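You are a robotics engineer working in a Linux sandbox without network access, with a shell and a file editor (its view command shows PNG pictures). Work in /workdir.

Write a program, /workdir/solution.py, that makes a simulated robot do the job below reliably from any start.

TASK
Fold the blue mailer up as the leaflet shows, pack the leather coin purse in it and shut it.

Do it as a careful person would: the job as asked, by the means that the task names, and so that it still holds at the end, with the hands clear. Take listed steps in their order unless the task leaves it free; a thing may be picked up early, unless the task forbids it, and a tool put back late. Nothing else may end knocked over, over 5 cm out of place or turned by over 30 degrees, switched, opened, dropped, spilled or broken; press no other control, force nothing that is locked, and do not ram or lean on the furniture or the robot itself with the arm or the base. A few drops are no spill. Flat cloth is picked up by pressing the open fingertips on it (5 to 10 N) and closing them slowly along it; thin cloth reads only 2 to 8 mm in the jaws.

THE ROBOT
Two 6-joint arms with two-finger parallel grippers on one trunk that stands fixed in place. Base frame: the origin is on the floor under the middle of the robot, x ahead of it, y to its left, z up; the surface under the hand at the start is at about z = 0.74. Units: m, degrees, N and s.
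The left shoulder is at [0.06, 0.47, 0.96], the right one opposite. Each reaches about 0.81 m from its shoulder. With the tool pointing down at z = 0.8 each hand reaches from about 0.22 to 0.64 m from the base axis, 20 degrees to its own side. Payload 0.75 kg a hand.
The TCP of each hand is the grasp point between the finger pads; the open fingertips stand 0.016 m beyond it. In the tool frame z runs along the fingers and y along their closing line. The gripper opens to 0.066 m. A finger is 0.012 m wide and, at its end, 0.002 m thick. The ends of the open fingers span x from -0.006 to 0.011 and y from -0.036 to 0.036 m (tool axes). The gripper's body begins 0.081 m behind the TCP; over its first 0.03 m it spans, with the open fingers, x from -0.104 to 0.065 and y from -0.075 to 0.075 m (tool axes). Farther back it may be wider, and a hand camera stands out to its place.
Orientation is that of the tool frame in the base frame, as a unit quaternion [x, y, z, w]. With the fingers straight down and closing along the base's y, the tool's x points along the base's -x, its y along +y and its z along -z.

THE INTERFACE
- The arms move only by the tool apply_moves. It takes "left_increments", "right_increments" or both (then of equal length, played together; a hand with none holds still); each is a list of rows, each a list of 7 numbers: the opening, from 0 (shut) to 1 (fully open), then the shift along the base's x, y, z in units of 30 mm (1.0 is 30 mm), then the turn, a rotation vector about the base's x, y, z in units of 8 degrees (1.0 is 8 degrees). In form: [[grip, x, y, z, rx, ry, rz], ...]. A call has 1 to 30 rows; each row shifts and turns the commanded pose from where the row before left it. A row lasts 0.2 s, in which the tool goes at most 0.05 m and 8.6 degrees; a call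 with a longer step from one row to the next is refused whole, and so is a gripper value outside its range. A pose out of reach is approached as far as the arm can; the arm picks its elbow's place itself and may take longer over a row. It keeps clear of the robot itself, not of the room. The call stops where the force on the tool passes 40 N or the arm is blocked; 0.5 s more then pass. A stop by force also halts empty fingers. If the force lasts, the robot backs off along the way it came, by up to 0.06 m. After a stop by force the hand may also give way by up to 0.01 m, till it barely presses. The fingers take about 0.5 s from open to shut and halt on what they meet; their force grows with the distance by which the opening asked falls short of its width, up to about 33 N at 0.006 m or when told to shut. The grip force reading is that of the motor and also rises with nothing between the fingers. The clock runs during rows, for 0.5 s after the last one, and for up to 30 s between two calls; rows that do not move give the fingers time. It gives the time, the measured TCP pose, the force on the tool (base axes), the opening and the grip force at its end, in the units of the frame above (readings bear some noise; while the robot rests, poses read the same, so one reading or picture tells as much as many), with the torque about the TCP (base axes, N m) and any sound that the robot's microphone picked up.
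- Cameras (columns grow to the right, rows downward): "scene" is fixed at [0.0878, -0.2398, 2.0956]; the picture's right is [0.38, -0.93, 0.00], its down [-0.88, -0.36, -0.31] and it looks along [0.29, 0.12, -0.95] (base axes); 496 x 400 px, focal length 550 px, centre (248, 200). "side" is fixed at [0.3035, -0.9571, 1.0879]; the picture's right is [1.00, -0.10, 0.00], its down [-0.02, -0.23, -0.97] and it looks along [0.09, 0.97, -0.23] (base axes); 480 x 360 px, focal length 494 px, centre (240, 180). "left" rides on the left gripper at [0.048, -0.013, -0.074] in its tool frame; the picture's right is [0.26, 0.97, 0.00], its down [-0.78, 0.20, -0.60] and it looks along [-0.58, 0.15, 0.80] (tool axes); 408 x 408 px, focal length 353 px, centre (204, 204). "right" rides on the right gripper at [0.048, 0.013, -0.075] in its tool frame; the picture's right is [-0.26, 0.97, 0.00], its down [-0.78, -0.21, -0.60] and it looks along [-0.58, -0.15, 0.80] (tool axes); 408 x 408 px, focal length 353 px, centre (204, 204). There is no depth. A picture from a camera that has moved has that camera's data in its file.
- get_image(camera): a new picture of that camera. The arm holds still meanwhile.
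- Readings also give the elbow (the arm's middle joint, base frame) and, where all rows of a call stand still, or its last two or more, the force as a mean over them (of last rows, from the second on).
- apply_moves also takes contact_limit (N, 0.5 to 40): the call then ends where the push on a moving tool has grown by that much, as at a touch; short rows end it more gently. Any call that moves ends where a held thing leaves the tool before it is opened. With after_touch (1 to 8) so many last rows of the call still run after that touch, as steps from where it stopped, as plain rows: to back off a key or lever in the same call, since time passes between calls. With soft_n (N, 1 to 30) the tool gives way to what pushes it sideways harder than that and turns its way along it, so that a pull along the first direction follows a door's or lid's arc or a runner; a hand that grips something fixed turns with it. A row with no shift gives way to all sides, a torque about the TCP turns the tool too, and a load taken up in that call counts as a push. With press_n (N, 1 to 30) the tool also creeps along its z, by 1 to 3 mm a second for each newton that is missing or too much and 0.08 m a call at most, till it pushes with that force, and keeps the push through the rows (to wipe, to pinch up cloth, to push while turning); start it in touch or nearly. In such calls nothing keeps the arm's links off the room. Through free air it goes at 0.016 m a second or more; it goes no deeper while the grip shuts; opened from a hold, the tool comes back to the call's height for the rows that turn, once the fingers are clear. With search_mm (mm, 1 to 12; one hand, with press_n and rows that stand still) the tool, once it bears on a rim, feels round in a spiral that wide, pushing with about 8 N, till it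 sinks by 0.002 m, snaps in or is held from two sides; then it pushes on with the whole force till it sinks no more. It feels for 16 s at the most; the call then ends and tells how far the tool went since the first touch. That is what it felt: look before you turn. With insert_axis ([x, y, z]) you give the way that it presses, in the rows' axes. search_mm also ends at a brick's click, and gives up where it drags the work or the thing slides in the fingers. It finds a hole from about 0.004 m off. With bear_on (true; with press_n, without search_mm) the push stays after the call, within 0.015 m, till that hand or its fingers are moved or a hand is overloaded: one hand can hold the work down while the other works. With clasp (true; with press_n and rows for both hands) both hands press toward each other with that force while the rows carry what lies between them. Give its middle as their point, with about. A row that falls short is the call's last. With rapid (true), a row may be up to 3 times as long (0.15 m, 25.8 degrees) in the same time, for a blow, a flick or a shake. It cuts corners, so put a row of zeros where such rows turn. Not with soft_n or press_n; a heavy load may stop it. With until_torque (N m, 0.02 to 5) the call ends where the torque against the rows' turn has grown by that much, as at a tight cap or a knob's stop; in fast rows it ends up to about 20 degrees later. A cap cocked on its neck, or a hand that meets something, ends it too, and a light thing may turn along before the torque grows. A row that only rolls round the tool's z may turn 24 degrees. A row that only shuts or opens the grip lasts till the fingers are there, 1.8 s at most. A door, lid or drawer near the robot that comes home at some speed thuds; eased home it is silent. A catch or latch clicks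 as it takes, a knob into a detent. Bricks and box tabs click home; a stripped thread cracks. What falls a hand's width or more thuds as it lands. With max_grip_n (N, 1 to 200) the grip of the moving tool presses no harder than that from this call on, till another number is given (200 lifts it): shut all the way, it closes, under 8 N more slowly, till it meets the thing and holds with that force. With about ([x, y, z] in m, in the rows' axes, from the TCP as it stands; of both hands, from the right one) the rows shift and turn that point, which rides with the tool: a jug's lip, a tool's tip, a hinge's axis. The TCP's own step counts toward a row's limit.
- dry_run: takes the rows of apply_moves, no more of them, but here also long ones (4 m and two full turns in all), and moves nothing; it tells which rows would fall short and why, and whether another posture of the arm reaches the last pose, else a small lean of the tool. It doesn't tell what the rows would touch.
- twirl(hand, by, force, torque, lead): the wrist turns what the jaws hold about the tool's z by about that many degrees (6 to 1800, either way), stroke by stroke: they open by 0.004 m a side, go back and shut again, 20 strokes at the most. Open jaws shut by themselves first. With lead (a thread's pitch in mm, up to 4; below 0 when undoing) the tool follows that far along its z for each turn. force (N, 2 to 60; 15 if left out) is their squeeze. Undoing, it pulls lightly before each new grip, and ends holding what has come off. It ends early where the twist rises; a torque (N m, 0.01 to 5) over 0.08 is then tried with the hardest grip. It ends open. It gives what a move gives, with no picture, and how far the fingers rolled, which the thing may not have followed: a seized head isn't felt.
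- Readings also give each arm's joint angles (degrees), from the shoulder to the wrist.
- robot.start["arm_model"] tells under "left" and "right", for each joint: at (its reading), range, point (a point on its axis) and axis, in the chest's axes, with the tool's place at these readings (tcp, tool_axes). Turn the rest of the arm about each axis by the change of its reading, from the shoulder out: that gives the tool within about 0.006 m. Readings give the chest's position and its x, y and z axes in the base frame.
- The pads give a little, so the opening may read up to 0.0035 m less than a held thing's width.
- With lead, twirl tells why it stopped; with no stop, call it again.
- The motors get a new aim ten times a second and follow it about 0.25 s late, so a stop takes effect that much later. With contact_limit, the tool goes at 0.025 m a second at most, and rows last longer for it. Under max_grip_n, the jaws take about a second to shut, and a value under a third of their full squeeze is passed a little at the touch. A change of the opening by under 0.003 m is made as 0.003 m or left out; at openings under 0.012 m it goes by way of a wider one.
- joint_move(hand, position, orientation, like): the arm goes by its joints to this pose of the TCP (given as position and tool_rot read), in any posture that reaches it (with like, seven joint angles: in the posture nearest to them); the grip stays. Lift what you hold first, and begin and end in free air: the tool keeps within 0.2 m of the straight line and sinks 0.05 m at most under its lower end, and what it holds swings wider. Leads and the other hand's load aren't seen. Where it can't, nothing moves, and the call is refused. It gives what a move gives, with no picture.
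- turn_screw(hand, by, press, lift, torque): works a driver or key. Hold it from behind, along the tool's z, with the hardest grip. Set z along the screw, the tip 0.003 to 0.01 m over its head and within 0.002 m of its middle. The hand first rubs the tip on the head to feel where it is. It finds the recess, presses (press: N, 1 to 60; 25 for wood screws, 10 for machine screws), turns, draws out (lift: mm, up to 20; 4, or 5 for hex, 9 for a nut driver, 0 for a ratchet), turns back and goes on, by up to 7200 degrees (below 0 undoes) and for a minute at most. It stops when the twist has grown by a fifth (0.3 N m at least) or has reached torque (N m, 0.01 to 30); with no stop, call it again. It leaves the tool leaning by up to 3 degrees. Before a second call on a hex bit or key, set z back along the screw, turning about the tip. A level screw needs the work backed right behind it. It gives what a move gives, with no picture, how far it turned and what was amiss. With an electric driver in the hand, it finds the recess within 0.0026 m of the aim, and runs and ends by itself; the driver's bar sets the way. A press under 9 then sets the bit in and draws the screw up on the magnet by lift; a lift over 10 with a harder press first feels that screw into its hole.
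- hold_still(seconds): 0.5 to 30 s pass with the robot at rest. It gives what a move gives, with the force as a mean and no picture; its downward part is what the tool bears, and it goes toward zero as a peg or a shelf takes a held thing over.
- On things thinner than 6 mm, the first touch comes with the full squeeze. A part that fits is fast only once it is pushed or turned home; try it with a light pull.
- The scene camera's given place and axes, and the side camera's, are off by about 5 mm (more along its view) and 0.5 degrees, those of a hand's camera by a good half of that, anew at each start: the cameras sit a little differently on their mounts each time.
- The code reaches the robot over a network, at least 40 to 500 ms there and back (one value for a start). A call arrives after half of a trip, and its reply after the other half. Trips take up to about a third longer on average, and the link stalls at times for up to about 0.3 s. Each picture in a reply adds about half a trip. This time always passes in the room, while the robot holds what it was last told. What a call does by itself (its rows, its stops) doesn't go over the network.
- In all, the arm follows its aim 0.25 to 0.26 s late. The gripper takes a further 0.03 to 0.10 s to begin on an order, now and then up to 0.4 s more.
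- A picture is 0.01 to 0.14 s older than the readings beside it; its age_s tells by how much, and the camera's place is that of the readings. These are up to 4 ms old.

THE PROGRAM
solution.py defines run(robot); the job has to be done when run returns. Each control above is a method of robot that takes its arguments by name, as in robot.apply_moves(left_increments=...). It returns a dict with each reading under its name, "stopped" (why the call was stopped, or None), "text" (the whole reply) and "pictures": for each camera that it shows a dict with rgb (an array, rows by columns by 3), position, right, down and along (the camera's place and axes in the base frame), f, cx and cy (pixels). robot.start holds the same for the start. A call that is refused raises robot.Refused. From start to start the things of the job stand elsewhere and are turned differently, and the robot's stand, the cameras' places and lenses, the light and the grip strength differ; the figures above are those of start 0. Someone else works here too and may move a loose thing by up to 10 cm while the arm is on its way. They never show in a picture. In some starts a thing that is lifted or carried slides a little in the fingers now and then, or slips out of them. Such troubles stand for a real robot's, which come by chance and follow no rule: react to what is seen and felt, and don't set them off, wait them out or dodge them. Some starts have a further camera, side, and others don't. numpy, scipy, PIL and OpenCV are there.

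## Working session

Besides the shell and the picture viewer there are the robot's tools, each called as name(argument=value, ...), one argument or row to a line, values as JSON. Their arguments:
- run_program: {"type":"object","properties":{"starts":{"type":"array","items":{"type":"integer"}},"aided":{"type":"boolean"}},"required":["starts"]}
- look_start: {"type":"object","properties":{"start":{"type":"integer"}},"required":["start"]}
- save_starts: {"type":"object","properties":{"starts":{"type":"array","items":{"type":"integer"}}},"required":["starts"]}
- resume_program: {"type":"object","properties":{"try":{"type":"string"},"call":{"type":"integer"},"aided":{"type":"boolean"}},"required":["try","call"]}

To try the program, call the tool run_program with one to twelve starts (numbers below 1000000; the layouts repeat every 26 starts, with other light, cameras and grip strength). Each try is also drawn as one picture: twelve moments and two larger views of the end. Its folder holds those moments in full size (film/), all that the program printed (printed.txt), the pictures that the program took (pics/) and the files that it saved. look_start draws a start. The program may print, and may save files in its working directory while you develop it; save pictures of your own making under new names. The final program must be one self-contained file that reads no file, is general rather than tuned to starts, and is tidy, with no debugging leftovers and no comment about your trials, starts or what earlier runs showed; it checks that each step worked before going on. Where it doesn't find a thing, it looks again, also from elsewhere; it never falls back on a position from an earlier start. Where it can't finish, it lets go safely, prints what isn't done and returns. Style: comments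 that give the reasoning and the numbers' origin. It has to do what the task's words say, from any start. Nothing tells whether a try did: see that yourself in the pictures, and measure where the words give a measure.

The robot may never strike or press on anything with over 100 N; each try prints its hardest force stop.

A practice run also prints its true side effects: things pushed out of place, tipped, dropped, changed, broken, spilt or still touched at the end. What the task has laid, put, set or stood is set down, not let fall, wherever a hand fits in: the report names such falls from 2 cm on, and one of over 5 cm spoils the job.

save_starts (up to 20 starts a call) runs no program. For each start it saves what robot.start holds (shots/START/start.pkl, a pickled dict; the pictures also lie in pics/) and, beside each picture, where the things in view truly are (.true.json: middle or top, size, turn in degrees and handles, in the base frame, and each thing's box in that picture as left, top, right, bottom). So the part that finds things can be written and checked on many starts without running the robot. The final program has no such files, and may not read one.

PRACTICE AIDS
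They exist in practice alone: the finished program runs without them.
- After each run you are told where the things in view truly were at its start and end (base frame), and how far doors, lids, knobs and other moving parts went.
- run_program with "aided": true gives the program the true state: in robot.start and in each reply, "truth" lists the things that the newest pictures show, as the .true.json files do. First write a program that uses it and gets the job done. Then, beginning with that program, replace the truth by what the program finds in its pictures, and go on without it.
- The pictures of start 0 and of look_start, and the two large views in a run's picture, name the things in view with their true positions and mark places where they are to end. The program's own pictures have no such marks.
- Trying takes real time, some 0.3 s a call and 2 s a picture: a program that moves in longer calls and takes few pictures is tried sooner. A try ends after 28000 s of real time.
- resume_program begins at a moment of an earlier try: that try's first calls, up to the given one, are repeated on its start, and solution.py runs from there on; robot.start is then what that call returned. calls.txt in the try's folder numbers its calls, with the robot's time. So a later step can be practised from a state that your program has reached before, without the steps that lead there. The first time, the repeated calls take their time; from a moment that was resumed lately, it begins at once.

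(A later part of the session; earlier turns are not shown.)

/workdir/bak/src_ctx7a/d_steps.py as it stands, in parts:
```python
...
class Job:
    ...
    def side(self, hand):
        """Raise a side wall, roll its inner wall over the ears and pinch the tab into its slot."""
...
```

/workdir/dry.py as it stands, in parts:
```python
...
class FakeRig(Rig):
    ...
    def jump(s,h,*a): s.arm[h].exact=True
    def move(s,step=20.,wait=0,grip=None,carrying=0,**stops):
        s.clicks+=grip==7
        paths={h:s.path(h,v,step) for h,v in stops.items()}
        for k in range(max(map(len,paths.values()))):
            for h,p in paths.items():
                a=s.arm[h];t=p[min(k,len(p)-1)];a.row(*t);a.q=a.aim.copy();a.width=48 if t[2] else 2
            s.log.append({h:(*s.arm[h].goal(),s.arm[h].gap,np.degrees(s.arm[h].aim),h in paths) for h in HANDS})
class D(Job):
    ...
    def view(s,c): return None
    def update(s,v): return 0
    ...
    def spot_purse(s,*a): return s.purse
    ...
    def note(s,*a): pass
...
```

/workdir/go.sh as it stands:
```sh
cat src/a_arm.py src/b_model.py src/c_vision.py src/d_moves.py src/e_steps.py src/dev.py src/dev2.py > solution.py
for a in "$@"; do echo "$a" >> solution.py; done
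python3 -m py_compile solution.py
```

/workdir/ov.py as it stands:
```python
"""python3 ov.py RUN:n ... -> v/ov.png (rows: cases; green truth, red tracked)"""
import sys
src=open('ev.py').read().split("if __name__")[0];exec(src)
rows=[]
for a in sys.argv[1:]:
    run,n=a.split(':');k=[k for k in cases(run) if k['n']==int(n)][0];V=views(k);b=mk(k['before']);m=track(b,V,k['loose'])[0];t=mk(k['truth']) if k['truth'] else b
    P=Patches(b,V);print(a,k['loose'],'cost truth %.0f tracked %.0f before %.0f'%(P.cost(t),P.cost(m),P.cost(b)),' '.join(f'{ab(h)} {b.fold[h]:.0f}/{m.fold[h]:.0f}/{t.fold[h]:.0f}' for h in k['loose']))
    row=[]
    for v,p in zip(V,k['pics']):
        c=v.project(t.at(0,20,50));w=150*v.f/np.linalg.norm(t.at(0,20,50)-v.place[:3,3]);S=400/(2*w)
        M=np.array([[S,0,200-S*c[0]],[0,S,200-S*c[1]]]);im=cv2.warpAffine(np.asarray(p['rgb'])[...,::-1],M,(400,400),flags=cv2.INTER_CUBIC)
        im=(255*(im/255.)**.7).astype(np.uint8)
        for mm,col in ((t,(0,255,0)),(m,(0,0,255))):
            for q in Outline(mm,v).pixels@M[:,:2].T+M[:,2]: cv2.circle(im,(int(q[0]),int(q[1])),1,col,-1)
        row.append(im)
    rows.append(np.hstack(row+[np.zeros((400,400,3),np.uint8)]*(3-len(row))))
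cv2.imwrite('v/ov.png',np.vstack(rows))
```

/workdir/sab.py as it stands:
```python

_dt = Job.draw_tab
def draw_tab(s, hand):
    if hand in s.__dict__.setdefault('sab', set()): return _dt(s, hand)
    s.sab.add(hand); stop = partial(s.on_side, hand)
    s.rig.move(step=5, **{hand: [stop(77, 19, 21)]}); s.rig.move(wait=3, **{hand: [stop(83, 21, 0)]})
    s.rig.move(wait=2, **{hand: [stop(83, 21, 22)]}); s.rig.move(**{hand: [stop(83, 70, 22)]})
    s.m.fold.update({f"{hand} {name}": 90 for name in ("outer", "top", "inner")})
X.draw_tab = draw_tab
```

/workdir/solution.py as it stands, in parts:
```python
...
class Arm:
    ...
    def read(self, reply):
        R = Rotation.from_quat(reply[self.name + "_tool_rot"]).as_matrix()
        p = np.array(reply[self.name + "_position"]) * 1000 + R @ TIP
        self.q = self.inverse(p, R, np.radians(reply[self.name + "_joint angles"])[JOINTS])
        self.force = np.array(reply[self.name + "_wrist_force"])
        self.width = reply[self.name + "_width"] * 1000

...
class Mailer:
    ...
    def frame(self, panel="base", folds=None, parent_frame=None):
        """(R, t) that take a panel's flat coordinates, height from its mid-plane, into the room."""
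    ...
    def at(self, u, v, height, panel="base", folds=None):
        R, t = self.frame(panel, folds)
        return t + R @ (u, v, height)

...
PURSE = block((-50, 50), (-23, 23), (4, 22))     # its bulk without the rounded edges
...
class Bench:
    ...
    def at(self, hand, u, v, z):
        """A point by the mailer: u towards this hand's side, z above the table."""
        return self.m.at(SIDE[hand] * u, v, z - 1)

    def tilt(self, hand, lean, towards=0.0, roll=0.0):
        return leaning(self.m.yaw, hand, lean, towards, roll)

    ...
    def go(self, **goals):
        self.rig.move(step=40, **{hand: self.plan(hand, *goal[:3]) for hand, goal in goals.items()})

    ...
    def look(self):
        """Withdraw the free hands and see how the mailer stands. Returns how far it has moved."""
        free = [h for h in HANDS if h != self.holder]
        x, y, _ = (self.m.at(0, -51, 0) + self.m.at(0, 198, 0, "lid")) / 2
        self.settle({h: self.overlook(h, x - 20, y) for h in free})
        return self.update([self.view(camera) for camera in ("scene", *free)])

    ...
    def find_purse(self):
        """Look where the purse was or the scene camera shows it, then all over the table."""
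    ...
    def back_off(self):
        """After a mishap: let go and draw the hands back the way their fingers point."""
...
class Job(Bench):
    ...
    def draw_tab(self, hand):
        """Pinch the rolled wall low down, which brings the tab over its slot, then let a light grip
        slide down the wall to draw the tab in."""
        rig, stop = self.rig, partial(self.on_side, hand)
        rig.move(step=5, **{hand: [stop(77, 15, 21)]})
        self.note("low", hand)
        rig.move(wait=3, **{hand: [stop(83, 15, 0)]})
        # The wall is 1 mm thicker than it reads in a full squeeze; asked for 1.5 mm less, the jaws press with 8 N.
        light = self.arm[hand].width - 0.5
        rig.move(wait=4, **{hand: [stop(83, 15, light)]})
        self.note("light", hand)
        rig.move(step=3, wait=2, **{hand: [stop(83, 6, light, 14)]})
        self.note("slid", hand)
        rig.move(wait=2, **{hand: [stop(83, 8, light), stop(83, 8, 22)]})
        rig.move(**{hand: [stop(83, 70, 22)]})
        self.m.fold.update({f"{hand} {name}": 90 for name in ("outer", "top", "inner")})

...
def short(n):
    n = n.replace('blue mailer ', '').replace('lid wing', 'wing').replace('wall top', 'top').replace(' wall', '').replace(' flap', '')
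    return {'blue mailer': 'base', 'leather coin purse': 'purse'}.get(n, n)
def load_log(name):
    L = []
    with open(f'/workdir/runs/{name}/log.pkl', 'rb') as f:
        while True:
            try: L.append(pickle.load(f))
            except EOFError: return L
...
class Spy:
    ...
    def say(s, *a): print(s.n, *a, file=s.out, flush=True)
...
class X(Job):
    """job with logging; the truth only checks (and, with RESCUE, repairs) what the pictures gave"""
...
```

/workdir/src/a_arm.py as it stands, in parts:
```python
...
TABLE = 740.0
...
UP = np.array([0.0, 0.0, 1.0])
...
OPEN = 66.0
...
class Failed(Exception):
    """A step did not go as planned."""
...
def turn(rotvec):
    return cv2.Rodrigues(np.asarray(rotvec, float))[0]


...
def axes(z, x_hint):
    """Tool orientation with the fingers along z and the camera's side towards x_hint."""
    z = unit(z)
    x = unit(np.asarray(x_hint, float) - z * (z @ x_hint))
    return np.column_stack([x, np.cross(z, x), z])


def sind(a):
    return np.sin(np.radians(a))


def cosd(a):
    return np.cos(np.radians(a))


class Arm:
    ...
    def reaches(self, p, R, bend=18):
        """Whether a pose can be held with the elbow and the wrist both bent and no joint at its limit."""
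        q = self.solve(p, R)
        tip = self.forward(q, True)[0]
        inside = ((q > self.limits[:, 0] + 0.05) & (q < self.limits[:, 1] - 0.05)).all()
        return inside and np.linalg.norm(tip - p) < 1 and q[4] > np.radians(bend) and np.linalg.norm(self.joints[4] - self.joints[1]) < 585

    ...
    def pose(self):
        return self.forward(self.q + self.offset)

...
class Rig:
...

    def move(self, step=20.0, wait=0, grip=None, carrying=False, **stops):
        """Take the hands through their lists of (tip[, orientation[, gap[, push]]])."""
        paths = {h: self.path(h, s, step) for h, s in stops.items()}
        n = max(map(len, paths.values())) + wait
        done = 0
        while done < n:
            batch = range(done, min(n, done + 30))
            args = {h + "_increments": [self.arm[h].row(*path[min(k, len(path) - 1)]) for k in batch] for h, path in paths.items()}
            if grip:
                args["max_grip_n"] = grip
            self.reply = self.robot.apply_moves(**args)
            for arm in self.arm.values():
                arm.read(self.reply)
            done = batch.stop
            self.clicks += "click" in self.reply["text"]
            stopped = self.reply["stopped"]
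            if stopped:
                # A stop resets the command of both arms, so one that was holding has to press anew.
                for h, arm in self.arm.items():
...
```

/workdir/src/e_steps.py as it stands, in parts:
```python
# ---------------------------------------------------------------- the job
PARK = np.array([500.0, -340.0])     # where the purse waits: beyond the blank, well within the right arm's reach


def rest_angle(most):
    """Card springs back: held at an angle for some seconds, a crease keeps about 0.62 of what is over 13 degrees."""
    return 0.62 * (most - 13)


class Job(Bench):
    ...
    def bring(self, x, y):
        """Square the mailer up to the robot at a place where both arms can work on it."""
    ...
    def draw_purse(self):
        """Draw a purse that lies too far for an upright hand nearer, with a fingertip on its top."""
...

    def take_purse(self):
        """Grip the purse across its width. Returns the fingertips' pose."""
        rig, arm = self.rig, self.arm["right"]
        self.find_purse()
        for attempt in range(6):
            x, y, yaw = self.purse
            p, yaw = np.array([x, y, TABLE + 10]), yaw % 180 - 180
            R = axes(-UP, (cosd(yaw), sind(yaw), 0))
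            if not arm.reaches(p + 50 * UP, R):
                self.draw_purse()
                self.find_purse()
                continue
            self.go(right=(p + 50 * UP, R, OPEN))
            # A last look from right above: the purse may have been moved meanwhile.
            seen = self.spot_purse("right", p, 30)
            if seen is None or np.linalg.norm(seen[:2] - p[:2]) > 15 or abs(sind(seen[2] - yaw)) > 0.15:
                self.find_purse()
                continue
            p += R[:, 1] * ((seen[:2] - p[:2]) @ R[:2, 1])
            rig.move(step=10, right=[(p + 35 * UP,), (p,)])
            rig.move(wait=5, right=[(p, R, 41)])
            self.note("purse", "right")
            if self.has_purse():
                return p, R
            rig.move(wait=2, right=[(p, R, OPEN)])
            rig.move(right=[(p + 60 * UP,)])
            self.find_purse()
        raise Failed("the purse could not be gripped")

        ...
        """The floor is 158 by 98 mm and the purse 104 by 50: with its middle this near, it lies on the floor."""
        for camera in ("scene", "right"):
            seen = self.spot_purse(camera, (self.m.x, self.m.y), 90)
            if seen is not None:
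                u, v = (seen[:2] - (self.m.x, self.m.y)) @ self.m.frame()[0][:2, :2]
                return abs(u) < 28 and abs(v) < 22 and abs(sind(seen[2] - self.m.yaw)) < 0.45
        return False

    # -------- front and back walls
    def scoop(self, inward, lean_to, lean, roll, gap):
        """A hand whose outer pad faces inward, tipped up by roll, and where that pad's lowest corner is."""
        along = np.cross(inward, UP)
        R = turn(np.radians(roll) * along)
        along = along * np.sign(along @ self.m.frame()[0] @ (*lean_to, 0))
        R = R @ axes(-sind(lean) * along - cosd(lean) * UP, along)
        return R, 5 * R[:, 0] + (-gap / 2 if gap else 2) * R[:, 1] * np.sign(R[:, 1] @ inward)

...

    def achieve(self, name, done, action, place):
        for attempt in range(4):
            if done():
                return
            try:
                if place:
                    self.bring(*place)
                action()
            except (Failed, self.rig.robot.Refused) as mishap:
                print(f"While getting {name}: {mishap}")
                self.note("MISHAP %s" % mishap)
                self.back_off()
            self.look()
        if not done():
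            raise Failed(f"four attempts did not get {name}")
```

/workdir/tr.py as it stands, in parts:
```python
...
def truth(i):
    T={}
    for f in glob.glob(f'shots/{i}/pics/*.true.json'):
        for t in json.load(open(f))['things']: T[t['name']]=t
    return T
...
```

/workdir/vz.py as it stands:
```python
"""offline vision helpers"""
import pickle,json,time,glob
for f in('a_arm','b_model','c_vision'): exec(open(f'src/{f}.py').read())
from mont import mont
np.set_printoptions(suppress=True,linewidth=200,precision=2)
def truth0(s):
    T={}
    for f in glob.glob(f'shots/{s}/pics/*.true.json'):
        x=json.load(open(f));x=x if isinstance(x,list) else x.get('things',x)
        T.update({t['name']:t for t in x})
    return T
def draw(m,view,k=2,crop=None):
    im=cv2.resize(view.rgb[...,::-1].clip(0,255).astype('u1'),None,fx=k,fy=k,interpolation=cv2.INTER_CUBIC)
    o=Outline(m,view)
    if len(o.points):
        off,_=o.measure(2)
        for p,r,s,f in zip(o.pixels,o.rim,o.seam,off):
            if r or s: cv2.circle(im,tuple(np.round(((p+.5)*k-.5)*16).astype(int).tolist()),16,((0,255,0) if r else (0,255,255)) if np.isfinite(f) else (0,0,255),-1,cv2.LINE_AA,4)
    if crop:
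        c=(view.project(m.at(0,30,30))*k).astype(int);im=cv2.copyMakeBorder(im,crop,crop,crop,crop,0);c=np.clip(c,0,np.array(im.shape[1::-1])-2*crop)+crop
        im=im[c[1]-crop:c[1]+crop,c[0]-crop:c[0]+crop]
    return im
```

resume_program(
  try="064_start4",
  call=306,
  aided=true,
)

```text
start 4: the program ran to its end; ended at 823 s after 112 calls; force stops 0; side effects: none; picture: runs/066_start4/film.png
truly, at the start (base frame, m): blue mailer middle [0.264, 0.137, 0.741], turned -106.0 degrees; leather coin purse middle [0.351, -0.083, 0.752], turned 165.0 degrees; blue mailer inside top [0.267, 0.136, 0.742], turned -106.0 degrees; blue mailer right lid wing middle [0.383, 0.006, 0.741], turned to 0.0 degrees (shut 90.0, open 0.0); blue mailer right back ear middle [0.306, 0.015, 0.741], turned to 0.0 degrees (shut 90.0, open 0.0); blue mailer right inner wall middle [0.219, -0.02, 0.741], turned to 0.0 degrees (shut 90.0, open 0.0); blue mailer right wall top middle [0.226, 0.005, 0.741], turned to 0.0 degrees (shut 90.0, open 0.0); blue mailer left inner wall middle [0.308, 0.295, 0.741], turned to 0.0 degrees (shut 90.0, open 0.0); blue mailer right outer wall middle [0.233, 0.03, 0.741], turned to -0.0 degrees (shut 90.0, open 0.0); blue mailer left wall top middle [0.301, 0.27, 0.741], turned to -0.0 degrees (shut 90.0, open 0.0); blue mailer left outer wall middle [0.294, 0.244, 0.741], turned to -0.0 degrees (shut 90.0, open 0.0); blue mailer lid middle [0.407, 0.097, 0.741], turned to -0.0 degrees (shut 90.0, open 0.0); blue mailer left back ear middle [0.363, 0.219, 0.741], turned to 0.0 degrees (shut 90.0, open 0.0); blue mailer back wall middle [0.336, 0.117, 0.741], turned to -0.0 degrees (shut 90.0, open 0.0); blue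 mailer tuck flap middle [0.474, 0.078, 0.741], turned to -0.0 degrees (shut 90.0, open 0.0); blue mailer left front ear middle [0.222, 0.259, 0.741], turned to -0.0 degrees (shut 90.0, open 0.0)
truly, at the end (base frame, m): blue mailer middle [0.404, 0.005, 0.741], turned -87.0 degrees; leather coin purse middle [0.496, -0.339, 0.752], turned 90.0 degrees; blue mailer inside top [0.408, 0.005, 0.742], turned -87.0 degrees; blue mailer left lid wing middle [0.452, 0.102, 0.84], turned to 0.3 degrees (shut 90.0, open 0.0); blue mailer right lid wing middle [0.462, -0.087, 0.84], turned to -0.4 degrees (shut 90.0, open 0.0); blue mailer left wall top middle [0.399, 0.089, 0.789], turned to 83.7 degrees (shut 90.0, open 0.0); blue mailer right wall top middle [0.408, -0.08, 0.788], turned to 95.5 degrees (shut 90.0, open 0.0); blue mailer left outer wall middle [0.399, 0.092, 0.765], turned to 89.4 degrees (shut 90.0, open 0.0); blue mailer left inner wall middle [0.399, 0.086, 0.766], turned to 95.3 degrees (shut 90.0, open 0.0); blue mailer right outer wall middle [0.408, -0.083, 0.765], turned to 89.4 degrees (shut 90.0, open 0.0); blue mailer left front ear middle [0.37, 0.087, 0.764], turned to 89.4 degrees (shut 90.0, open 0.0); blue mailer right front ear middle [0.378, -0.081, 0.764], turned to 89.4 degrees (shut 90.0, open 0.0); blue mailer left back ear middle [0.429, 0.09, 0.764], turned to 89.4 degrees (shut 90.0, open 0.0); blue mailer right inner wall middle [0.408, -0.076, 0.765], turned to 83.6 degrees (shut 90.0, open 0.0); blue mailer right back ear middle [0.438, -0.078, 0.764], turned to 89.4 degrees (shut 90.0, open 0.0); blue mailer tuck flap middle [0.458, 0.007, 0.909], turned to 0.5 degrees (shut 90.0, open 0.0)
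truly, parts that move: blue mailer right lid wing turns from 90 (shut) to 0 (open) degrees: 0 at the start, -1.2 to 0 on the way, -0.4 at the end; blue mailer right back ear turns from 90 (shut) to 0 (open) degrees: 0 at the start, 0 to 90 on the way, 89.4 at the end; blue mailer right inner wall turns from 90 (shut) to 0 (open) degrees: 0 at the start, 0 to 110.4 on the way, 83.6 at the end; blue mailer right wall top turns from 90 (shut) to 0 (open) degrees: 0 at the start, 0 to 101.3 on the way, 95.5 at the end; blue mailer left inner wall turns from 90 (shut) to 0 (open) degrees: 0 at the start, 0 to 110.4 on the way, 95.3 at the end; blue mailer right outer wall turns from 90 (shut) to 0 (open) degrees: -0 at the start, -0 to 90.5 on the way, 89.4 at the end; blue mailer left wall top turns from 90 (shut) to 0 (open) degrees: -0 at the start, -0 to 98.3 on the way, 83.7 at the end; blue mailer left outer wall turns from 90 (shut) to 0 (open) degrees: -0 at the start, -0 to 90.6 on the way, 89.4 at the end
```

```bash
cd /workdir; sed -n '8,$p' runs/066_start4/out.txt | cut -c1-170 | head -64
```

```text
317 down l at [-71.9 -17.5  24.9] err [2.1 0.5 1.4] F [-10. -10.   3.] w27.0 g0 LBE=91 LI=52 LT=96 | 413 0 -89.5 
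324 look [ 0.3  2.8 -0.1] lid-4 LBE+6 RFE+5 | back=78 front=86 LBE=88 LFE=83? LI=57 LO=52? LT=53? lid=1 0.6s
330 look [ 0.4  1.4 -0. ] LBE+6 RFE+5 | lid=-0? 1.2s
333 look [0.5 1.3 0. ] LBE+6 RFE+4 |  0.3s
337 hold r at [60.7 55.  60.1] err [ 4.7 -0.2 -2.3] F [-10.  16.   6.] w1.4 g33 back=81 lid=-3 | 398 0 -90.1 
339 look [-0.2  2.  -0.2] LBE+6 RFE+4 |  1.1s
341 over l at [-67.6 -18.3  47.3] err [-0.1 -0.3 -2.7] F [-10. -11.   4.] w45.1 g1 LFE=89 LO=87 | 397 -0 -90.1 
342 down l at [-67.7 -17.7  40.1] err [-0.7  0.3 -2.4] F [-11.  -9.   3.] w42.1 g0 LBE=89 | 397 -0 -89.8 
343 down l at [-70.5 -18.7  26. ] err [ 0.  -0.7 -1.5] F [-12.  -9.   3.] w33.5 g1 back=83 LI=71 LT=67 | 397 -1 -89.7 
344 down l at [-73.2 -18.5  22.1] err [ 0.8 -0.5 -1.4] F [-12. -10.   2.] w26.7 g0 front=84 LI=79 LT=74 lid=-5 | 398 -1 -89.3 
345 low l at [-75.4 -15.3  14. ] err [ 1.6 -1.3 -1. ] F [-11. -10.   3.] w20.8 g0 LI=87 LT=78 | 398 -1 -89.3 
347 light l at [-80.9 -15.2  14.7] err [ 2.1 -1.2 -0.3] F [ 7.  5. -8.] w7.6 g5 LI=110 LO=90 LT=70 | 397 0 -89.9 1
348 TEXT ['heard: click']
348 slid l at [-81.4 -15.8   2.3] err [ 1.6 -1.8 -3.7] F [ 7.  4. 13.] w7.6 g9 front=87 LI=96 LT=84 | 396 1 -90.1 
352 pressed l at [-83.9 -12.8  49.9] err [-0.9  1.2  0.9] F [ 8.  7. 25.] w3.0 g0 back=88 lid=-8 | 397 -0 -88.9 
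359 look [ 0.8  0.6 -0. ] LFE-7 LBE+5 RFE+3 | lid=-1? 1.8s
362 look [ 0.8  1.  -0. ] RFE+3 |  0.3s
362 ===== 11 the right wall rolled and locked t=739
366 hold l at [-28.1 -50.5  26.5] err [ 2.9  0.7 -2.5] F [-3. -3. 13.] w1.6 g33 front=89 RFE=85 | 400 2 -88.0 
368 look [0.9 0.9 0.2]  |  0.2s
370 over r at [ 68.9 -15.6  48.8] err [ 1.4  2.4 -1.2] F [ 11. -11.   6.] w45.1 g0 RBE=90 RFE=90 RI=10 RO=90 RT=66 | 400 2 -88.1 
371 down r at [ 68.8 -14.6  42. ] err [ 1.8  3.4 -0.5] F [ 12. -10.   4.] w42.4 g1 RT=82 | 401 2 -88.0 
372 down r at [ 72.1 -14.3  30.3] err [1.6 3.7 2.8] F [13. -9.  6.] w33.5 g1 RI=24 RT=101 | 401 3 -87.9 
373 down r at [ 75.9 -13.8  25.6] err [1.9 4.2 2.1] F [ 14. -10.   7.] w24.0 g2 RI=48 | 401 3 -87.7 
380 look [ 1.2  0.6 -0. ]  | RBE=87 RFE=86 RI=57 RO=52 RT=53? 0.7s
386 look [ 0.6  1.3 -0.2]  | RT=55 0.6s
389 look [ 0.7  1.3 -0.2]  |  0.3s
393 hold l at [-29.8 -53.5  25.2] err [ 1.2 -2.3 -3.8] F [-3. -3. 15.] w1.4 g33 RT=53? | 402 3 -87.3 
395 look [1.2 0.9 0.1]  |  0.2s
397 over r at [ 68.7 -18.   46.8] err [ 1.2 -0.  -3.2] F [ 12. -11.   4.] w44.8 g1 RBE=90 RFE=90 RO=90 RT=55 | 403 3 -87.3 
398 down r at [ 69.  -16.6  41.3] err [ 2.   1.4 -1.2] F [ 11. -10.   3.] w42.1 g0  | 403 3 -87.3 
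399 down r at [ 73.  -14.8  26.4] err [ 2.5  3.2 -1.1] F [12. -9.  4.] w31.3 g1 RI=69 RT=70 | 403 3 -87.0 
400 down r at [ 75.9 -15.8  22.7] err [ 1.9  2.2 -0.8] F [ 13. -11.   4.] w25.1 g1 RI=77 RT=76 | 404 4 -86.4 
401 low r at [ 77.3 -14.3  14.7] err [ 0.3 -0.3 -0.3] F [ 7. -6.  3.] w21.3 g0 RI=81 RO=88 RT=80 | 404 4 -86.4 
403 light r at [ 81.4 -13.1  15. ] err [-1.6  0.9  0. ] F [-12.  10.  -7.] w6.7 g33 RI=110 RO=90 RT=70 | 405 5 -86.2 
404 TEXT ['heard: click']
404 slid r at [ 82.2 -16.    2.1] err [-0.8 -2.  -3.9] F [-8.  6. 15.] w7.8 g9 back=89 RI=96 RT=85 | 404 4 -86.8 
408 pressed r at [ 85.4 -13.   49.5] err [2.4 1.  0.5] F [-1.  1. 20.] w3.5 g1 RI=84 RT=96 | 404 4 -86.8 
415 look [ 0.8  1.4 -0.1]  |  0.9s
418 look [ 0.8  1.  -0. ]  |  0.2s
418 ===== END t=822
```

```bash
cd /workdir && sed -i 's/rig.move(wait=4, \*\*{hand: \[stop(83, 15, light)\]})/rig.move(wait=7, **{hand: [stop(83, 15, light)]})/' src/e_steps.py && cat > mv.py <<'E'
import sys,pickle,numpy as np
exec(open('/workdir/solution.py').read().split('RESCUE = True')[0])
for run in sys.argv[1:]:
    L=load_log(run)[1:];last={};o=[]
    for n,name,kw,r in L:
        for t in r.get('truth',[]):
            k=short(t['name'])
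            if k in('purse','base'):
                c=np.array(t['centre'])*1000
                if k in last and np.linalg.norm(c-last[k][1])>18 and (k=='purse' or n<70): o.append(f"{k[0]}@{last[k][0]}-{n}:{np.linalg.norm(c-last[k][1]):.0f}")
                last[k]=(n,c)
    print(run,*o)
E
python3 mv.py 062_start{0,5,18} 063_start{0,3,8,12} 064_start{1,2,4,6,7,10,11,14}; grep -h "purse r at" runs/06[34]*/out.txt | awk '{for(i=1;i<=NF;i++) if($i ~ /^w[0-9]/) printf "%s ",$i}'
```

```text
062_start0 b@63-64:80 p@523-524:166 p@524-525:192 p@525-526:61
062_start5 p@63-64:136 p@466-467:203 p@467-468:189 p@468-469:64
062_start18 p@66-67:77 p@75-76:206 p@520-521:199 p@521-522:193 p@522-523:64
063_start0 b@63-64:80 p@455-456:180 p@456-457:191 p@457-458:64
063_start3 p@61-62:77 p@68-69:78 p@77-78:178 p@485-486:179 p@486-487:192 p@487-488:64
063_start8 p@62-63:59 p@71-72:171 p@471-472:207 p@472-473:188 p@473-474:61
063_start12 p@62-63:205 p@476-477:196 p@477-478:193 p@478-479:61
064_start1 p@66-67:274 p@470-471:69 p@479-480:265 p@480-481:193 p@481-482:63
064_start2 p@64-65:181
064_start4 p@63-64:293
064_start6 p@66-67:294 p@486-487:193 p@487-488:193 p@488-489:64
064_start7 p@62-63:207 p@482-483:191 p@483-484:189 p@484-485:58
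064_start10 p@66-67:136 p@457-458:189 p@458-459:193 p@459-460:62
064_start11 p@61-62:179 p@468-469:182 p@469-470:193 p@470-471:62
064_start14 p@61-62:53 p@70-71:100 p@471-472:174 p@472-473:190 p@473-474:59
w44.6 w45.2 w45.2 w44.9 w45.0 w45.2 w45.2 w45.2 w45.2 w44.9 w44.9 w45.3 w47.9 w44.9 w44.8 w44.7 w45.1 w44.6 w44.6 w45.2 w45.2 
```

```bash
cd /workdir && sed -n '/===== 16/,/===== 17/p' runs/064_start1/out.txt | cut -c1-130 | grep -v look; for r in 064_start14 063_start8; do sed -n '/===== 0/,/===== 1 /p' runs/$r/out.txt | cut -c1-130; done; sed -n '/===== 8/,/===== 9 /p' runs/064_start7/out.txt | cut -c1-150 | grep -v TEXT
```

```text
452 ===== 16 the purse packed t=998
453 purse scene [372.  29. -70.] -0.37 
454 purse right [321. -68. -96.] -0.12 
458 hold r at [ 29.6 -50.4  28.9] err [-1.4  0.8 -0.1] F [ 8. -5.  6.] w2.0  | 422 -4 -90.1 
468 purse scene [ 521. -328.  -48.] 0.02 
470 purse right [ 500. -343.  -88.] 0.74 
472 purse right [ 540. -376.    0.] 0.17 
473 purse scene [ 565. -375.    0.] 0.00 
475 purse right [ 539. -404.  -88.] 0.77 
477 purse right [ 539. -404.  -88.] 0.58 
479 purse r at [403.5 135.2   8.5] err [-0.1  0.3 -1.5] F [-1.  6.  8.] w45.2  | 401 -1 -89.5 
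481 over r at [  0.3 -16.   71.2] err [ 0.3 -1.  -1.8] F [ 20. -14.  -1.] w45.2  | 401 -1 -89.5 
482 in r at [ 1.4  1.6 11.6] err [ 1.4 -0.4 -1.4] F [-1.  0.  8.] w45.2  | 401 -1 -89.5 
484 out r at [ 59.  -19.8  99.7] err [-1.   0.2 -0.3] F [-17.  12.  -2.] w55.1  | 401 -1 -89.5 
489 purse scene [401.  -2. -90.] 0.71 
489 ===== 17 the lid shut t=1053
55 ===== 0 the purse out of the way t=125
56 purse scene [ 326. -425. -147.] 0.00 
58 purse right [ 518. -208.  -86.] 0.80 
59 purse scene [ 520. -206.  -86.] 0.89 
61 purse right [ 518. -209.  -86.] 0.80 
63 purse right [ 529. -240. -144.] 0.23 
64 purse scene [ 572. -229.  -12.] 0.03 
66 purse right [ 547. -252.  -87.] 0.81 
68 purse right [ 549. -250.  -87.] 0.58 
70 purse r at [388.8 224.3   8.3] err [ 0.  -2.3 -1.7] F [ 1. -1.  7.] w44.9  | 392 170 -99.8 
77 look [ 0.4 -0.1 -0. ]  |  0.4s
78 purse scene [ 502. -339.  -90.] 0.73 
80 purse right [ 500. -342.  -88.] 0.76 
80 ===== 1 the lid off the table t=163
57 ===== 0 the purse out of the way t=108
58 purse scene [ 382. -185. -162.] 0.46 
60 purse right [ 384. -189. -162.] 0.89 
61 purse scene [ 383. -187. -164.] 0.93 
62 purse right [ 384. -189. -162.] 0.89 
64 purse right [ 361. -227.  -18.] 0.28 
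65 purse scene [ 358. -241. -164.] 0.96 
67 purse right [ 361. -243. -162.] 0.90 
69 purse right [ 359. -241. -162.] 0.56 
71 purse r at [232.4 223.1   8.5] err [ 0.8 -1.2 -1.5] F [ 2. -0.  7.] w45.2  | 270 69 -117.8 
78 look [-0.   0.4 -0. ]  |  0.3s
79 purse scene [ 497. -341.  -92.] 0.61 
81 purse right [ 499. -342.  -90.] 0.84 
81 ===== 1 the lid off the table t=144
252 ===== 8 the left wall up t=536
256 hold r at [ 30.2 -52.3  27.9] err [-0.8 -1.1 -1.1] F [ 5. -7. 16.] w2.0 front=89 | 403 3 -91.7 
258 look [ 0.3 -0.2 -0. ] tuck+9 LFE+4 LBE+4 LW+3 RFE+4 RW+4 |  0.3s
262 engaged l at [-151.7  -23.3    3.3] err [-0.7 -0.3 -0. ] F [-21. -13.   7.] w66.0  | 404 3 -91.8 
263 peeled l at [-122.7  -27.2   58.6] err [ 2.9 -4.2 -2.8] F [-4. -2. -8.] w66.0  | 404 2 -91.9 
269 engaged l at [-151.5  -23.     3.2] err [-0.6 -0.   0. ] F [-16.  -8.   7.] w66.0  | 404 2 -91.9 
270 peeled l at [-132.8  -27.3   44.6] err [ 5.9 -4.3 -0.5] F [-3. -1. -7.] w66.0  | 405 1 -92.4 
271 up l at [-48.7 -17.3  68.1] err [-0.2  0.7 -2.4] F [-10. -10.   1.] w50.0  | 405 2 -92.5 
278 look [-0.3 -0.4  0. ] tuck+7 LFE+3 LBE+4 RFE+4 | front=86? 1.3s
282 hold r at [ 30.1 -51.4  26.5] err [-0.9 -0.2 -2.5] F [ 3. -1. 15.] w2.0 front=90 | 406 2 -92.3 
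284 look [0.1 0.  0. ] tuck+4 LFE+4 LBE+4 RFE+4 |  0.3s
288 engaged l at [-151.1  -23.1    3.3] err [-0.1 -0.1 -0. ] F [-14.  -4.  10.] w66.0  | 406 2 -92.3 
289 peeled l at [-123.   -24.    60.5] err [ 1.5 -1.  -0.2] F [-7. -4. -6.] w66.0 LI=14 LO=16 LT=33 | 406 2 -92.3 
295 engaged l at [-146.7  -24.     3.7] err [ 4.3 -1.   0.4] F [-14. -10.   6.] w66.0 LI=2 LO=-0 LT=15 | 406 2 -92.3 
296 peeled l at [-133.8  -27.6   42. ] err [ 4.1 -4.6 -2.9] F [-2. -2. -9.] w66.0 LI=6 LO=16 LT=23 | 407 2 -92.3 
297 up l at [-52.1 -16.7  68.3] err [-3.5  1.3 -2.2] F [-14. -10.   2.] w50.4 LBE=92 LFE=96 LI=8 LO=91 LT=39 | 407 2 -92.2 
304 look [-0.4 -0.4  0.1] tuck+3 LFE+4 LBE+4 RFE+3 | front=87? LBE=88 LFE=86 LI=2 LO=48 LT=19 1.5s
304 ===== 9 the right wall up t=631
```

```bash
cd /workdir && python3 - <<'E'
s=open('src/a_arm.py').read()
s=s.replace("def move(self, step=20.0, wait=0, grip=None, carrying=False, **stops):","def move(self, step=20.0, wait=0, touch=None, carrying=False, **stops):")
s=s.replace('''            if grip:
                args["max_grip_n"] = grip
''','''            if touch:
                args["contact_limit"] = touch
''')
open('src/a_arm.py','w').write(s)

s=open('src/e_steps.py').read()
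a=s.index('    def take_purse(self):'); b=s.index('    # -------- front and back walls')
s=s[:a]+'''    def in_box(self, point):
        """(u, v) of a point on the table."""
        return (point[:2] - (self.m.x, self.m.y)) @ self.m.frame()[0][:2, :2]

    def at_box(self, point):
        """Whether a purse with its middle here is in the finished box or may lean on it."""
        return bool(self.m.firm) and (np.abs(self.in_box(point)) < (150, 80)).all()

    def take_purse(self):
        """Grip the purse across its width. Returns where the fingertips are."""
        rig, arm = self.rig, self.arm["right"]
        self.find_purse()
        for attempt in range(6):
            x, y, yaw = self.purse
            p, yaw = np.array([x, y, TABLE + 10]), yaw % 180 - 180
            R, gap = axes(-UP, (cosd(yaw), sind(yaw), 0)), 60 if self.at_box(p) else OPEN
            if not arm.reaches(p + 50 * UP, R):
                self.draw_purse()
                self.find_purse()
                continue
            self.go(right=(p + 50 * UP, R, gap))
            # A last look from right above: the purse may have been moved meanwhile.
            seen = self.spot_purse("right", p, 30)
            if seen is None or np.linalg.norm(seen[:2] - p[:2]) > 15 + 15 * self.at_box(p) or abs(sind(seen[2] - yaw)) > 0.15:
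                self.find_purse()
                continue
            p += R[:, 1] * ((seen[:2] - p[:2]) @ R[:2, 1])
            rig.move(step=10, right=[(p + 35 * UP,), (p,)])
            rig.move(wait=5, right=[(p, R, PURSE_GRIP)])
            self.note("purse", "right")
            if self.has_purse():
                return p
            rig.move(wait=2, right=[(p, R, gap)])
            rig.move(right=[(p + 60 * UP,)])
            self.find_purse()
        raise Failed("the purse could not be gripped")

    def has_purse(self):
        return PURSE_GRIP + 2 < self.arm["right"].width < 56

    def carry(self, stops, step=20):
        try:
            self.rig.move(step=step, carrying=True, right=stops)
        except Failed:
            if self.has_purse():
                # Lower it onto whatever is below, so that it does not fall when the hand lets go.
                self.rig.move(step=5, touch=10, right=[((*self.arm["right"].pose()[0][:2], TABLE + 10),)])
            raise
        if not self.has_purse():
            raise Failed("the purse slipped")

    def park_purse(self):
        p = self.take_purse()
        down, R = np.array([*PARK, p[2]]), axes(-UP, (0, -1, 0))
        self.carry([(p + 7 * UP,), (down + 7 * UP, R), (down,)])
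        self.rig.move(wait=2, right=[(down, R, OPEN)])
        self.rig.move(right=[(down + 60 * UP,)])
        self.purse = np.array([*PARK, -90])

    def pack(self):
        rig, p = self.rig, self.take_purse()
        if self.update([self.view("scene"), self.view("left")]) > 15:
            raise Failed("the mailer was moved")
        # The hand leans 3 degrees away from the lid and keeps 15 mm forward till it is down between the walls.
        R = turn(np.radians(3) * self.m.frame()[0][:, 0]) @ self.tilt("right", 0)
        def stop(u, v, z, gap=PURSE_GRIP):
            return self.at("right", u, v, z), R, gap
        if self.at_box(p):
            self.carry([(p + 63 * UP,), stop(0, -15, 73)])
        else:
            # The purse is lifted only beside the box, and only to 14 mm over its walls.
            self.carry([(p + 8 * UP,), stop(185, -15, 18)])
            self.carry([stop(165, -15, 73), stop(0, -15, 73)])
        self.note("over", "right")
        self.carry([stop(0, -8, 60), stop(0, 2, 35), stop(0, 2, 13)], 8)
        self.note("in", "right")
        rig.move(wait=3, right=[stop(0, 2, 13, 55)])
        rig.move(step=8, right=[stop(0, 2, 35, 55), stop(0, -12, 70, 55), stop(60, -20, 100, 55)])
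        self.note("out", "right")
        self.purse = np.array([self.m.x, self.m.y, self.m.yaw])

    def packed(self):
        """Whether the purse lies on the box's floor, clear of where the lid's wings come down, 75 mm to each side."""
        for camera in ("scene", "right"):
            seen = self.spot_purse(camera, (self.m.x, self.m.y), 110)
            if seen is not None:
                self.purse = seen
                corners = PURSE @ turn(UP * np.radians(seen[2] - self.m.yaw)).T
                return (np.abs(corners[:, :2] + self.in_box(seen)) < (73, 53)).all()
        return False

'''+s[b:]
s=s.replace('''def rest_angle(most):''','''def rest_angle(most):''').replace('''well within the right arm's reach
''','''well within the right arm's reach
PURSE_GRIP = 41.0                    # the soft purse, 50 mm wide, reads 45 in jaws that are told this; empty ones get there
''')
a=s.index('    def achieve(self')
s=s[:a]+'''    def achieve(self, name, done, action, place):
        """Work at a step till a fresh look shows that it is done."""
        for attempt in range(ATTEMPTS + 1):
            try:
                if attempt:
                    self.look()
                if done():
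                    return
                if attempt < ATTEMPTS:
                    if place:
                        self.bring(*place)
                    action()
            except (Failed, self.rig.robot.Refused) as mishap:
                print(f"While getting {name}: {mishap}")
                self.note("MISHAP %s" % mishap)
                self.back_off()
                self.loose |= {"front", "back", "lid"} - self.m.firm
        raise Failed(f"{ATTEMPTS} attempts did not get {name}")
'''
s=s.replace("PURSE_GRIP = 41.0 ","ATTEMPTS = 6\nPURSE_GRIP = 41.0 ")
open('src/e_steps.py','w').write(s)
open('sab.py','w').write('''
_carry = Job.carry
DROPS = [60, 105, 15]
def carry(s, stops, step=20):
    if DROPS and len(stops) == 2 and stops[1][0][2] > TABLE + 70:
        u = DROPS.pop(0); p = s.at("right", u, -15, 73)
        s.rig.move(right=[stops[0], (p, stops[1][1])]); s.rig.move(wait=3, right=[(p, stops[1][1], 60)]); s.note("dropped", "right")
        s.rig.move(right=[(p, stops[1][1], 41)], wait=3); raise Failed("the purse slipped")
    return _carry(s, stops, step)
X.carry = carry
_packed = Job.packed
def packed(s):
    r = _packed(s); t = s.sp.truth['purse']; s.sp.say('packed', r, s.in_box(np.array(t['centre']) * 1000), t['centre'][2], t.get('yaw'), t.get('tilt')); return r
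X.packed = packed
''')
E
sed -i 's/grip=None,carrying=0/touch=None,carrying=0/; s/s.clicks+=grip==7/s.clicks+=1/' dry.py
sh go.sh RESCUE=False "RESUME=('064_start10',448)"; cat sab.py >> solution.py;  python3 t5.py 0 8 | tail -2
```

```text
0 [320  40 320  40 410   0 400   0] [lift: hh12] [fw: lplate2] [pack: rw585]
8 [257.  40. 285.  40. 410.   0. 355.   0.] [lift: hh14 rplate3] [back: lleaf-9 lplate-3] [crease: lleaf15] [fw: lplate2] [earsl: lleaf11 lplate-2] [earsr: rplate-2] [shut: rq46 172]
```

resume_program(
  try="064_start10",
  call=448,
  aided=true,
)

```text
start 10: the program ran to its end; ended at 1119 s after 147 calls; force stops 0; side effects: leather coin purse was let fall 3 cm into its place; picture: runs/067_start10/film.png
truly, at the start (base frame, m): blue mailer middle [0.329, 0.111, 0.741], turned -99.0 degrees; leather coin purse middle [0.419, -0.232, 0.752], turned 66.0 degrees; blue mailer inside top [0.333, 0.111, 0.742], turned -99.0 degrees; blue mailer left outer wall middle [0.346, 0.221, 0.741], turned to -0.0 degrees (shut 90.0, open 0.0); blue mailer left wall top middle [0.351, 0.247, 0.741], turned to -0.0 degrees (shut 90.0, open 0.0); blue mailer left inner wall middle [0.355, 0.273, 0.741], turned to 0.0 degrees (shut 90.0, open 0.0); blue mailer left back ear middle [0.418, 0.204, 0.741], turned to 0.0 degrees (shut 90.0, open 0.0); blue mailer left front ear middle [0.273, 0.228, 0.741], turned to -0.0 degrees (shut 90.0, open 0.0); blue mailer right inner wall middle [0.303, -0.05, 0.741], turned to 0.0 degrees (shut 90.0, open 0.0); blue mailer right wall top middle [0.307, -0.025, 0.741], turned to -0.0 degrees (shut 90.0, open 0.0); blue mailer back wall middle [0.403, 0.099, 0.741], turned to -0.0 degrees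 (shut 90.0, open 0.0); blue mailer front wall middle [0.255, 0.123, 0.741], turned to 0.0 degrees (shut 90.0, open 0.0); blue mailer left lid wing middle [0.492, 0.18, 0.741], turned to 0.0 degrees (shut 90.0, open 0.0); blue mailer right outer wall middle [0.311, 0.002, 0.741], turned to -0.0 degrees (shut 90.0, open 0.0); blue mailer right back ear middle [0.384, -0.005, 0.741], turned to 0.0 degrees (shut 90.0, open 0.0); blue mailer right front ear middle [0.239, 0.018, 0.741], turned to -0.0 degrees (shut 90.0, open 0.0)
truly, at the end (base frame, m): blue mailer middle [0.364, -0.057, 0.741], turned -56.0 degrees; leather coin purse middle [0.358, -0.09, 0.754], turned 126.0 degrees; blue mailer inside top [0.367, -0.055, 0.742], turned -56.0 degrees; blue mailer right front ear middle [0.388, -0.143, 0.764], turned to 89.4 degrees (shut 90.0, open 0.0); blue mailer right wall top middle [0.412, -0.126, 0.789], turned to 86.2 degrees (shut 90.0, open 0.0); blue mailer right outer wall middle [0.414, -0.129, 0.765], turned to 89.4 degrees (shut 90.0, open 0.0); blue mailer right inner wall middle [0.41, -0.124, 0.766], turned to 92.9 degrees (shut 90.0, open 0.0); blue mailer left lid wing middle [0.375, 0.043, 0.841], turned to 94.9 degrees (shut 90.0, open 0.0); blue mailer front wall middle [0.322, -0.086, 0.765], turned to 89.5 degrees (shut 90.0, open 0.0); blue mailer right lid wing middle [0.461, -0.083, 0.841], turned to 93.4 degrees (shut 90.0, open 0.0); blue mailer right back ear middle [0.436, -0.11, 0.764], turned to 89.4 degrees (shut 90.0, open 0.0); blue mailer left back ear middle [0.341, 0.029, 0.764], turned to 89.4 degrees (shut 90.0, open 0.0); blue mailer left wall top middle [0.316, 0.013, 0.789], turned to 93.3 degrees (shut 90.0, open 0.0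); blue mailer lid middle [0.429, -0.012, 0.831], turned to -32.0 degrees (shut 90.0, open 0.0); blue mailer tuck flap middle [0.441, -0.004, 0.889], turned to 69.3 degrees (shut 90.0, open 0.0); blue mailer back wall middle [0.407, -0.028, 0.765], turned to 89.4 degrees (shut 90.0, open 0.0)
truly, parts that move: blue mailer left outer wall turns from 90 (shut) to 0 (open) degrees: -0 at the start, -0 to 90.8 on the way, 89.4 at the end; blue mailer left wall top turns from 90 (shut) to 0 (open) degrees: -0 at the start, -0.1 to 99.9 on the way, 93.3 at the end; blue mailer left inner wall turns from 90 (shut) to 0 (open) degrees: 0 at the start, -1.6 to 110 on the way, 85.9 at the end; blue mailer left back ear turns from 90 (shut) to 0 (open) degrees: 0 at the start, -6.6 to 147.2 on the way, 89.4 at the end; blue mailer left front ear turns from 90 (shut) to 0 (open) degrees: -0 at the start, -10.2 to 145.4 on the way, 89.4 at the end; blue mailer right inner wall turns from 90 (shut) to 0 (open) degrees: 0 at the start, 0 to 109.8 on the way, 92.9 at the end; blue mailer right wall top turns from 90 (shut) to 0 (open) degrees: -0 at the start, -0.1 to 101.3 on the way, 86.2 at the end; blue mailer back wall turns from 90 (shut) to 0 (open) degrees: -0 at the start, -0 to 91.6 on the way, 89.4 at the end
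While getting the purse packed: the purse slipped
While getting the purse packed: the purse was not found
While getting the purse packed: the purse was not found
While getting the purse packed: the purse was not found
While getting the purse packed: the purse was not found
While getting the purse packed: the right fingers did not shut on the card
```

```bash
cd /workdir; cat runs/067_start10/out.txt | grep -v TEXT| cut -c1-140 | head -70
```

```text
448 resumed /workdir/runs/064_start10/state448.key
448 ===== 16 the purse packed t=0
449 purse scene [ 486. -116.  -88.] -0.16 
450 purse right [287. -76. -90.] -0.06 
450 packed False [350.6  77.4] 0.752 88.0 0
451 purse scene [ 505. -340.  -90.] 0.36 
453 purse right [ 500. -340.  -92.] 0.81 
455 purse right [ 502. -337.  -90.] 0.61 
457 purse r at [345.9  83.5   9.7] err [ 0.  -1.  -0.3] F [ 3. -8.  4.] w44.9 g21 back=90? front=91? LBE=89 LFE=89 LI=86 LO=89 LT=93 LW=95 l
459 look [0.3 1.1 0. ]  |  0.2s
462 dropped r at [ 59.2 -14.6  71.7] err [-0.8  0.4 -1.3] F [10. -9.  2.] w59.8 g0  | 405 2 -87.9 
463 MISHAP the purse slipped 
471 look [-0.3  0.7 -0. ]  |  0.7s
472 purse scene [398. -41. -81.] 0.69 
472 packed False [ 51.  -17.6] 0.781 91.0 33
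473 purse scene [398. -42. -81.] 0.69 
475 purse right [ 378.  -13. -148.] 0.17 
476 purse right [ 380.   -6. -171.] 0.18 
478 purse right [375.  28. -66.] 0.37 
481 drawn r at [ 40.6 -76.5  12.1] err [ 5.2 -5.4 -9.9] F [-14.   9.  -7.] w0.0 g22  | 362 -31 -54.4 
483 purse scene [371. -69. -46.] 0.70 
485 purse right [ 377.  -38. -162.] 0.35 
487 purse right [372. -71. -48.] 0.33 
488 purse scene [370. -70. -51.] 0.22 
490 purse right [ 374.  -58. -171.] 0.42 
492 purse right [380. -88. -48.] 0.43 
493 purse scene [372. -80. -51.] 0.09 
495 purse right [ 374.  -52. -172.] 0.40 
497 purse right [378. -87. -50.] 0.40 
498 purse scene [375. -79. -58.] 0.16 
500 purse right [ 376.  -53. -168.] 0.40 
502 purse right [379. -87. -50.] 0.35 
503 purse scene [376. -78. -60.] 0.16 
505 purse right [ 374.  -64. -168.] 0.39 
507 purse right [340. -48. -56.] 0.07 
508 purse scene [374. -64. -44.] 0.00 
510 purse right [360. -78. -80.] 0.10 
512 purse right [ 313.  -59. -158.] 0.01 
514 purse right [ 273. -432.  -94.] 0.00 
516 purse right [ 157. -428.  -84.] 0.00 
518 purse right [343. -56. -50.] 0.13 
518 MISHAP the purse was not found 
524 look [ 38.9  47.3 -33.8] lid+40 tuck+4 | tuck=69 0.7s
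525 purse scene [363. -83. -56.] 0.62 
525 packed False [ 84.9 -46.9] 0.754 123.0 0
526 purse scene [366. -81. -54.] 0.62 
528 purse right [ 207. -108.  -84.] 0.00 
529 purse right [ 196. -159.  -92.] 0.00 
531 purse right [ 318.  -63. -154.] -0.01 
533 purse right [ 273. -479.  -86.] 0.00 
535 purse right [ 153. -287.  -76.] 0.00 
537 purse right [343. -56. -50.] 0.14 
537 MISHAP the purse was not found 
543 look [ 42.   45.9 -35.7] lid+40 tuck+4 |  0.7s
544 purse scene [366. -80. -54.] 0.62 
544 packed False [ 85.1 -47.2] 0.754 123.0 0
545 purse scene [366. -81. -54.] 0.62 
547 purse right [359. -77. -80.] 0.03 
548 purse right [207. -99. -82.] 0.00 
550 purse right [ 316.  -64. -152.] 0.00 
552 purse right [ 285. -485.  -80.] 0.00 
554 purse right [ 159. -330.  -92.] 0.00 
556 purse right [343. -56. -50.] 0.11 
556 MISHAP the purse was not found 
562 look [ 45.8  46.4 -39.2] lid+91 tuck+3 |  0.5s
563 purse scene [366. -81. -54.] 0.61 
563 packed False [ 88.8 -45.7] 0.754 123.0 0
564 purse scene [365. -80. -54.] 0.61 
566 purse right [209. -96. -81.] 0.00 
567 purse right [ 203. -237.  -80.] 0.00 
```

```bash
cd /workdir && cat ev.py; python3 ov.py 067_start10:524 067_start10:471
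```

```text
"""tracker evaluation: python3 ev.py [-q] RUN[:a-b] ..."""
exec(open('vz.py').read())
import pickle,sys,time,os
def loads(fn):
    L=[]
    with open(fn,'rb') as f:
        while True:
            try: L.append(pickle.load(f))
            except EOFError: return L
def cases(run):
    fn=f'/tmp/cases_{run}.pkl'
    if not os.path.exists(fn):
        log={r[0]:r[3] for r in loads(f'runs/{run}/log.pkl')[1:]};K=loads(f'runs/{run}/looks.pkl')
        for k in K: k['pics']=[log[n]['pictures'][cam] for cam,n,_ in k['views']];k['n']=k['views'][-1][1]
        pickle.dump(K,open(fn,'wb'))
    return pickle.load(open(fn,'rb'))
def mk(d):
    m=Mailer(0,0,0);m.__dict__.update(d);m.fold=dict(m.fold);return m
def views(k):
    V=[]
    for (cam,n,place),p in zip(k['views'],k['pics']): v=View(p,np.eye(4));v.place=place.copy();V.append(v)
    return V
ab=lambda n:''.join(w[0] for w in n.split()).upper() if ' ' in n else n
def one(a):
    run,a0,a1=a;out=[];E=[]
    for k in cases(run):
        if not a0<=k['n']<=a1 or not k['truth']: continue
        t=mk(k['truth']);b=mk(k['before']);m,e=track(b,views(k),k['loose'])[:2]
        d={n:m.fold[n]-t.fold[n] for n in m.fold}
        for h in HANDS:
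            d[h+' top']=d[h+' inner']=0
            d[h+' edge']=np.linalg.norm(m.at(SIDE[h]*185.5,0,0,h+' inner')-t.at(SIDE[h]*185.5,0,0,h+' inner'))
        E.append([np.hypot(m.x-t.x,m.y-t.y),abs(m.yaw-t.yaw)])
        bad=' '.join(f'{ab(n)}{x:+.0f}'+(f'({t.fold[n]:.0f})' if n in t.fold else '') for n,x in d.items() if abs(x)>LIM)
        if bad or E[-1][0]>3: out.append(f"{k['n']}:{bad}"+(f' xy{E[-1][0]:.0f}' if E[-1][0]>3 else ''))
    return f'{run} n={len(E)} xy,yaw {np.mean(E,0).round(2)} max {np.max(E,0).round(1)} | '+' | '.join(out)
LIM=float(os.environ.get('LIM',6))
if __name__=='__main__':
    from multiprocessing import Pool
    A=[]
    for r in sys.argv[1:]:
        r,*x=r.split(':');A.append((r,*(map(int,x[0].split('-')) if x else (0,9999))))
    for s in Pool(2).imap(one,A): print(s,flush=True)
067_start10:524 ['lid'] cost truth 2351 tracked 4319 before 5470 lid -31/8/-32
067_start10:471 ['lid'] cost truth 2260 tracked 2254 before 2260 lid -31/-31/-32
```

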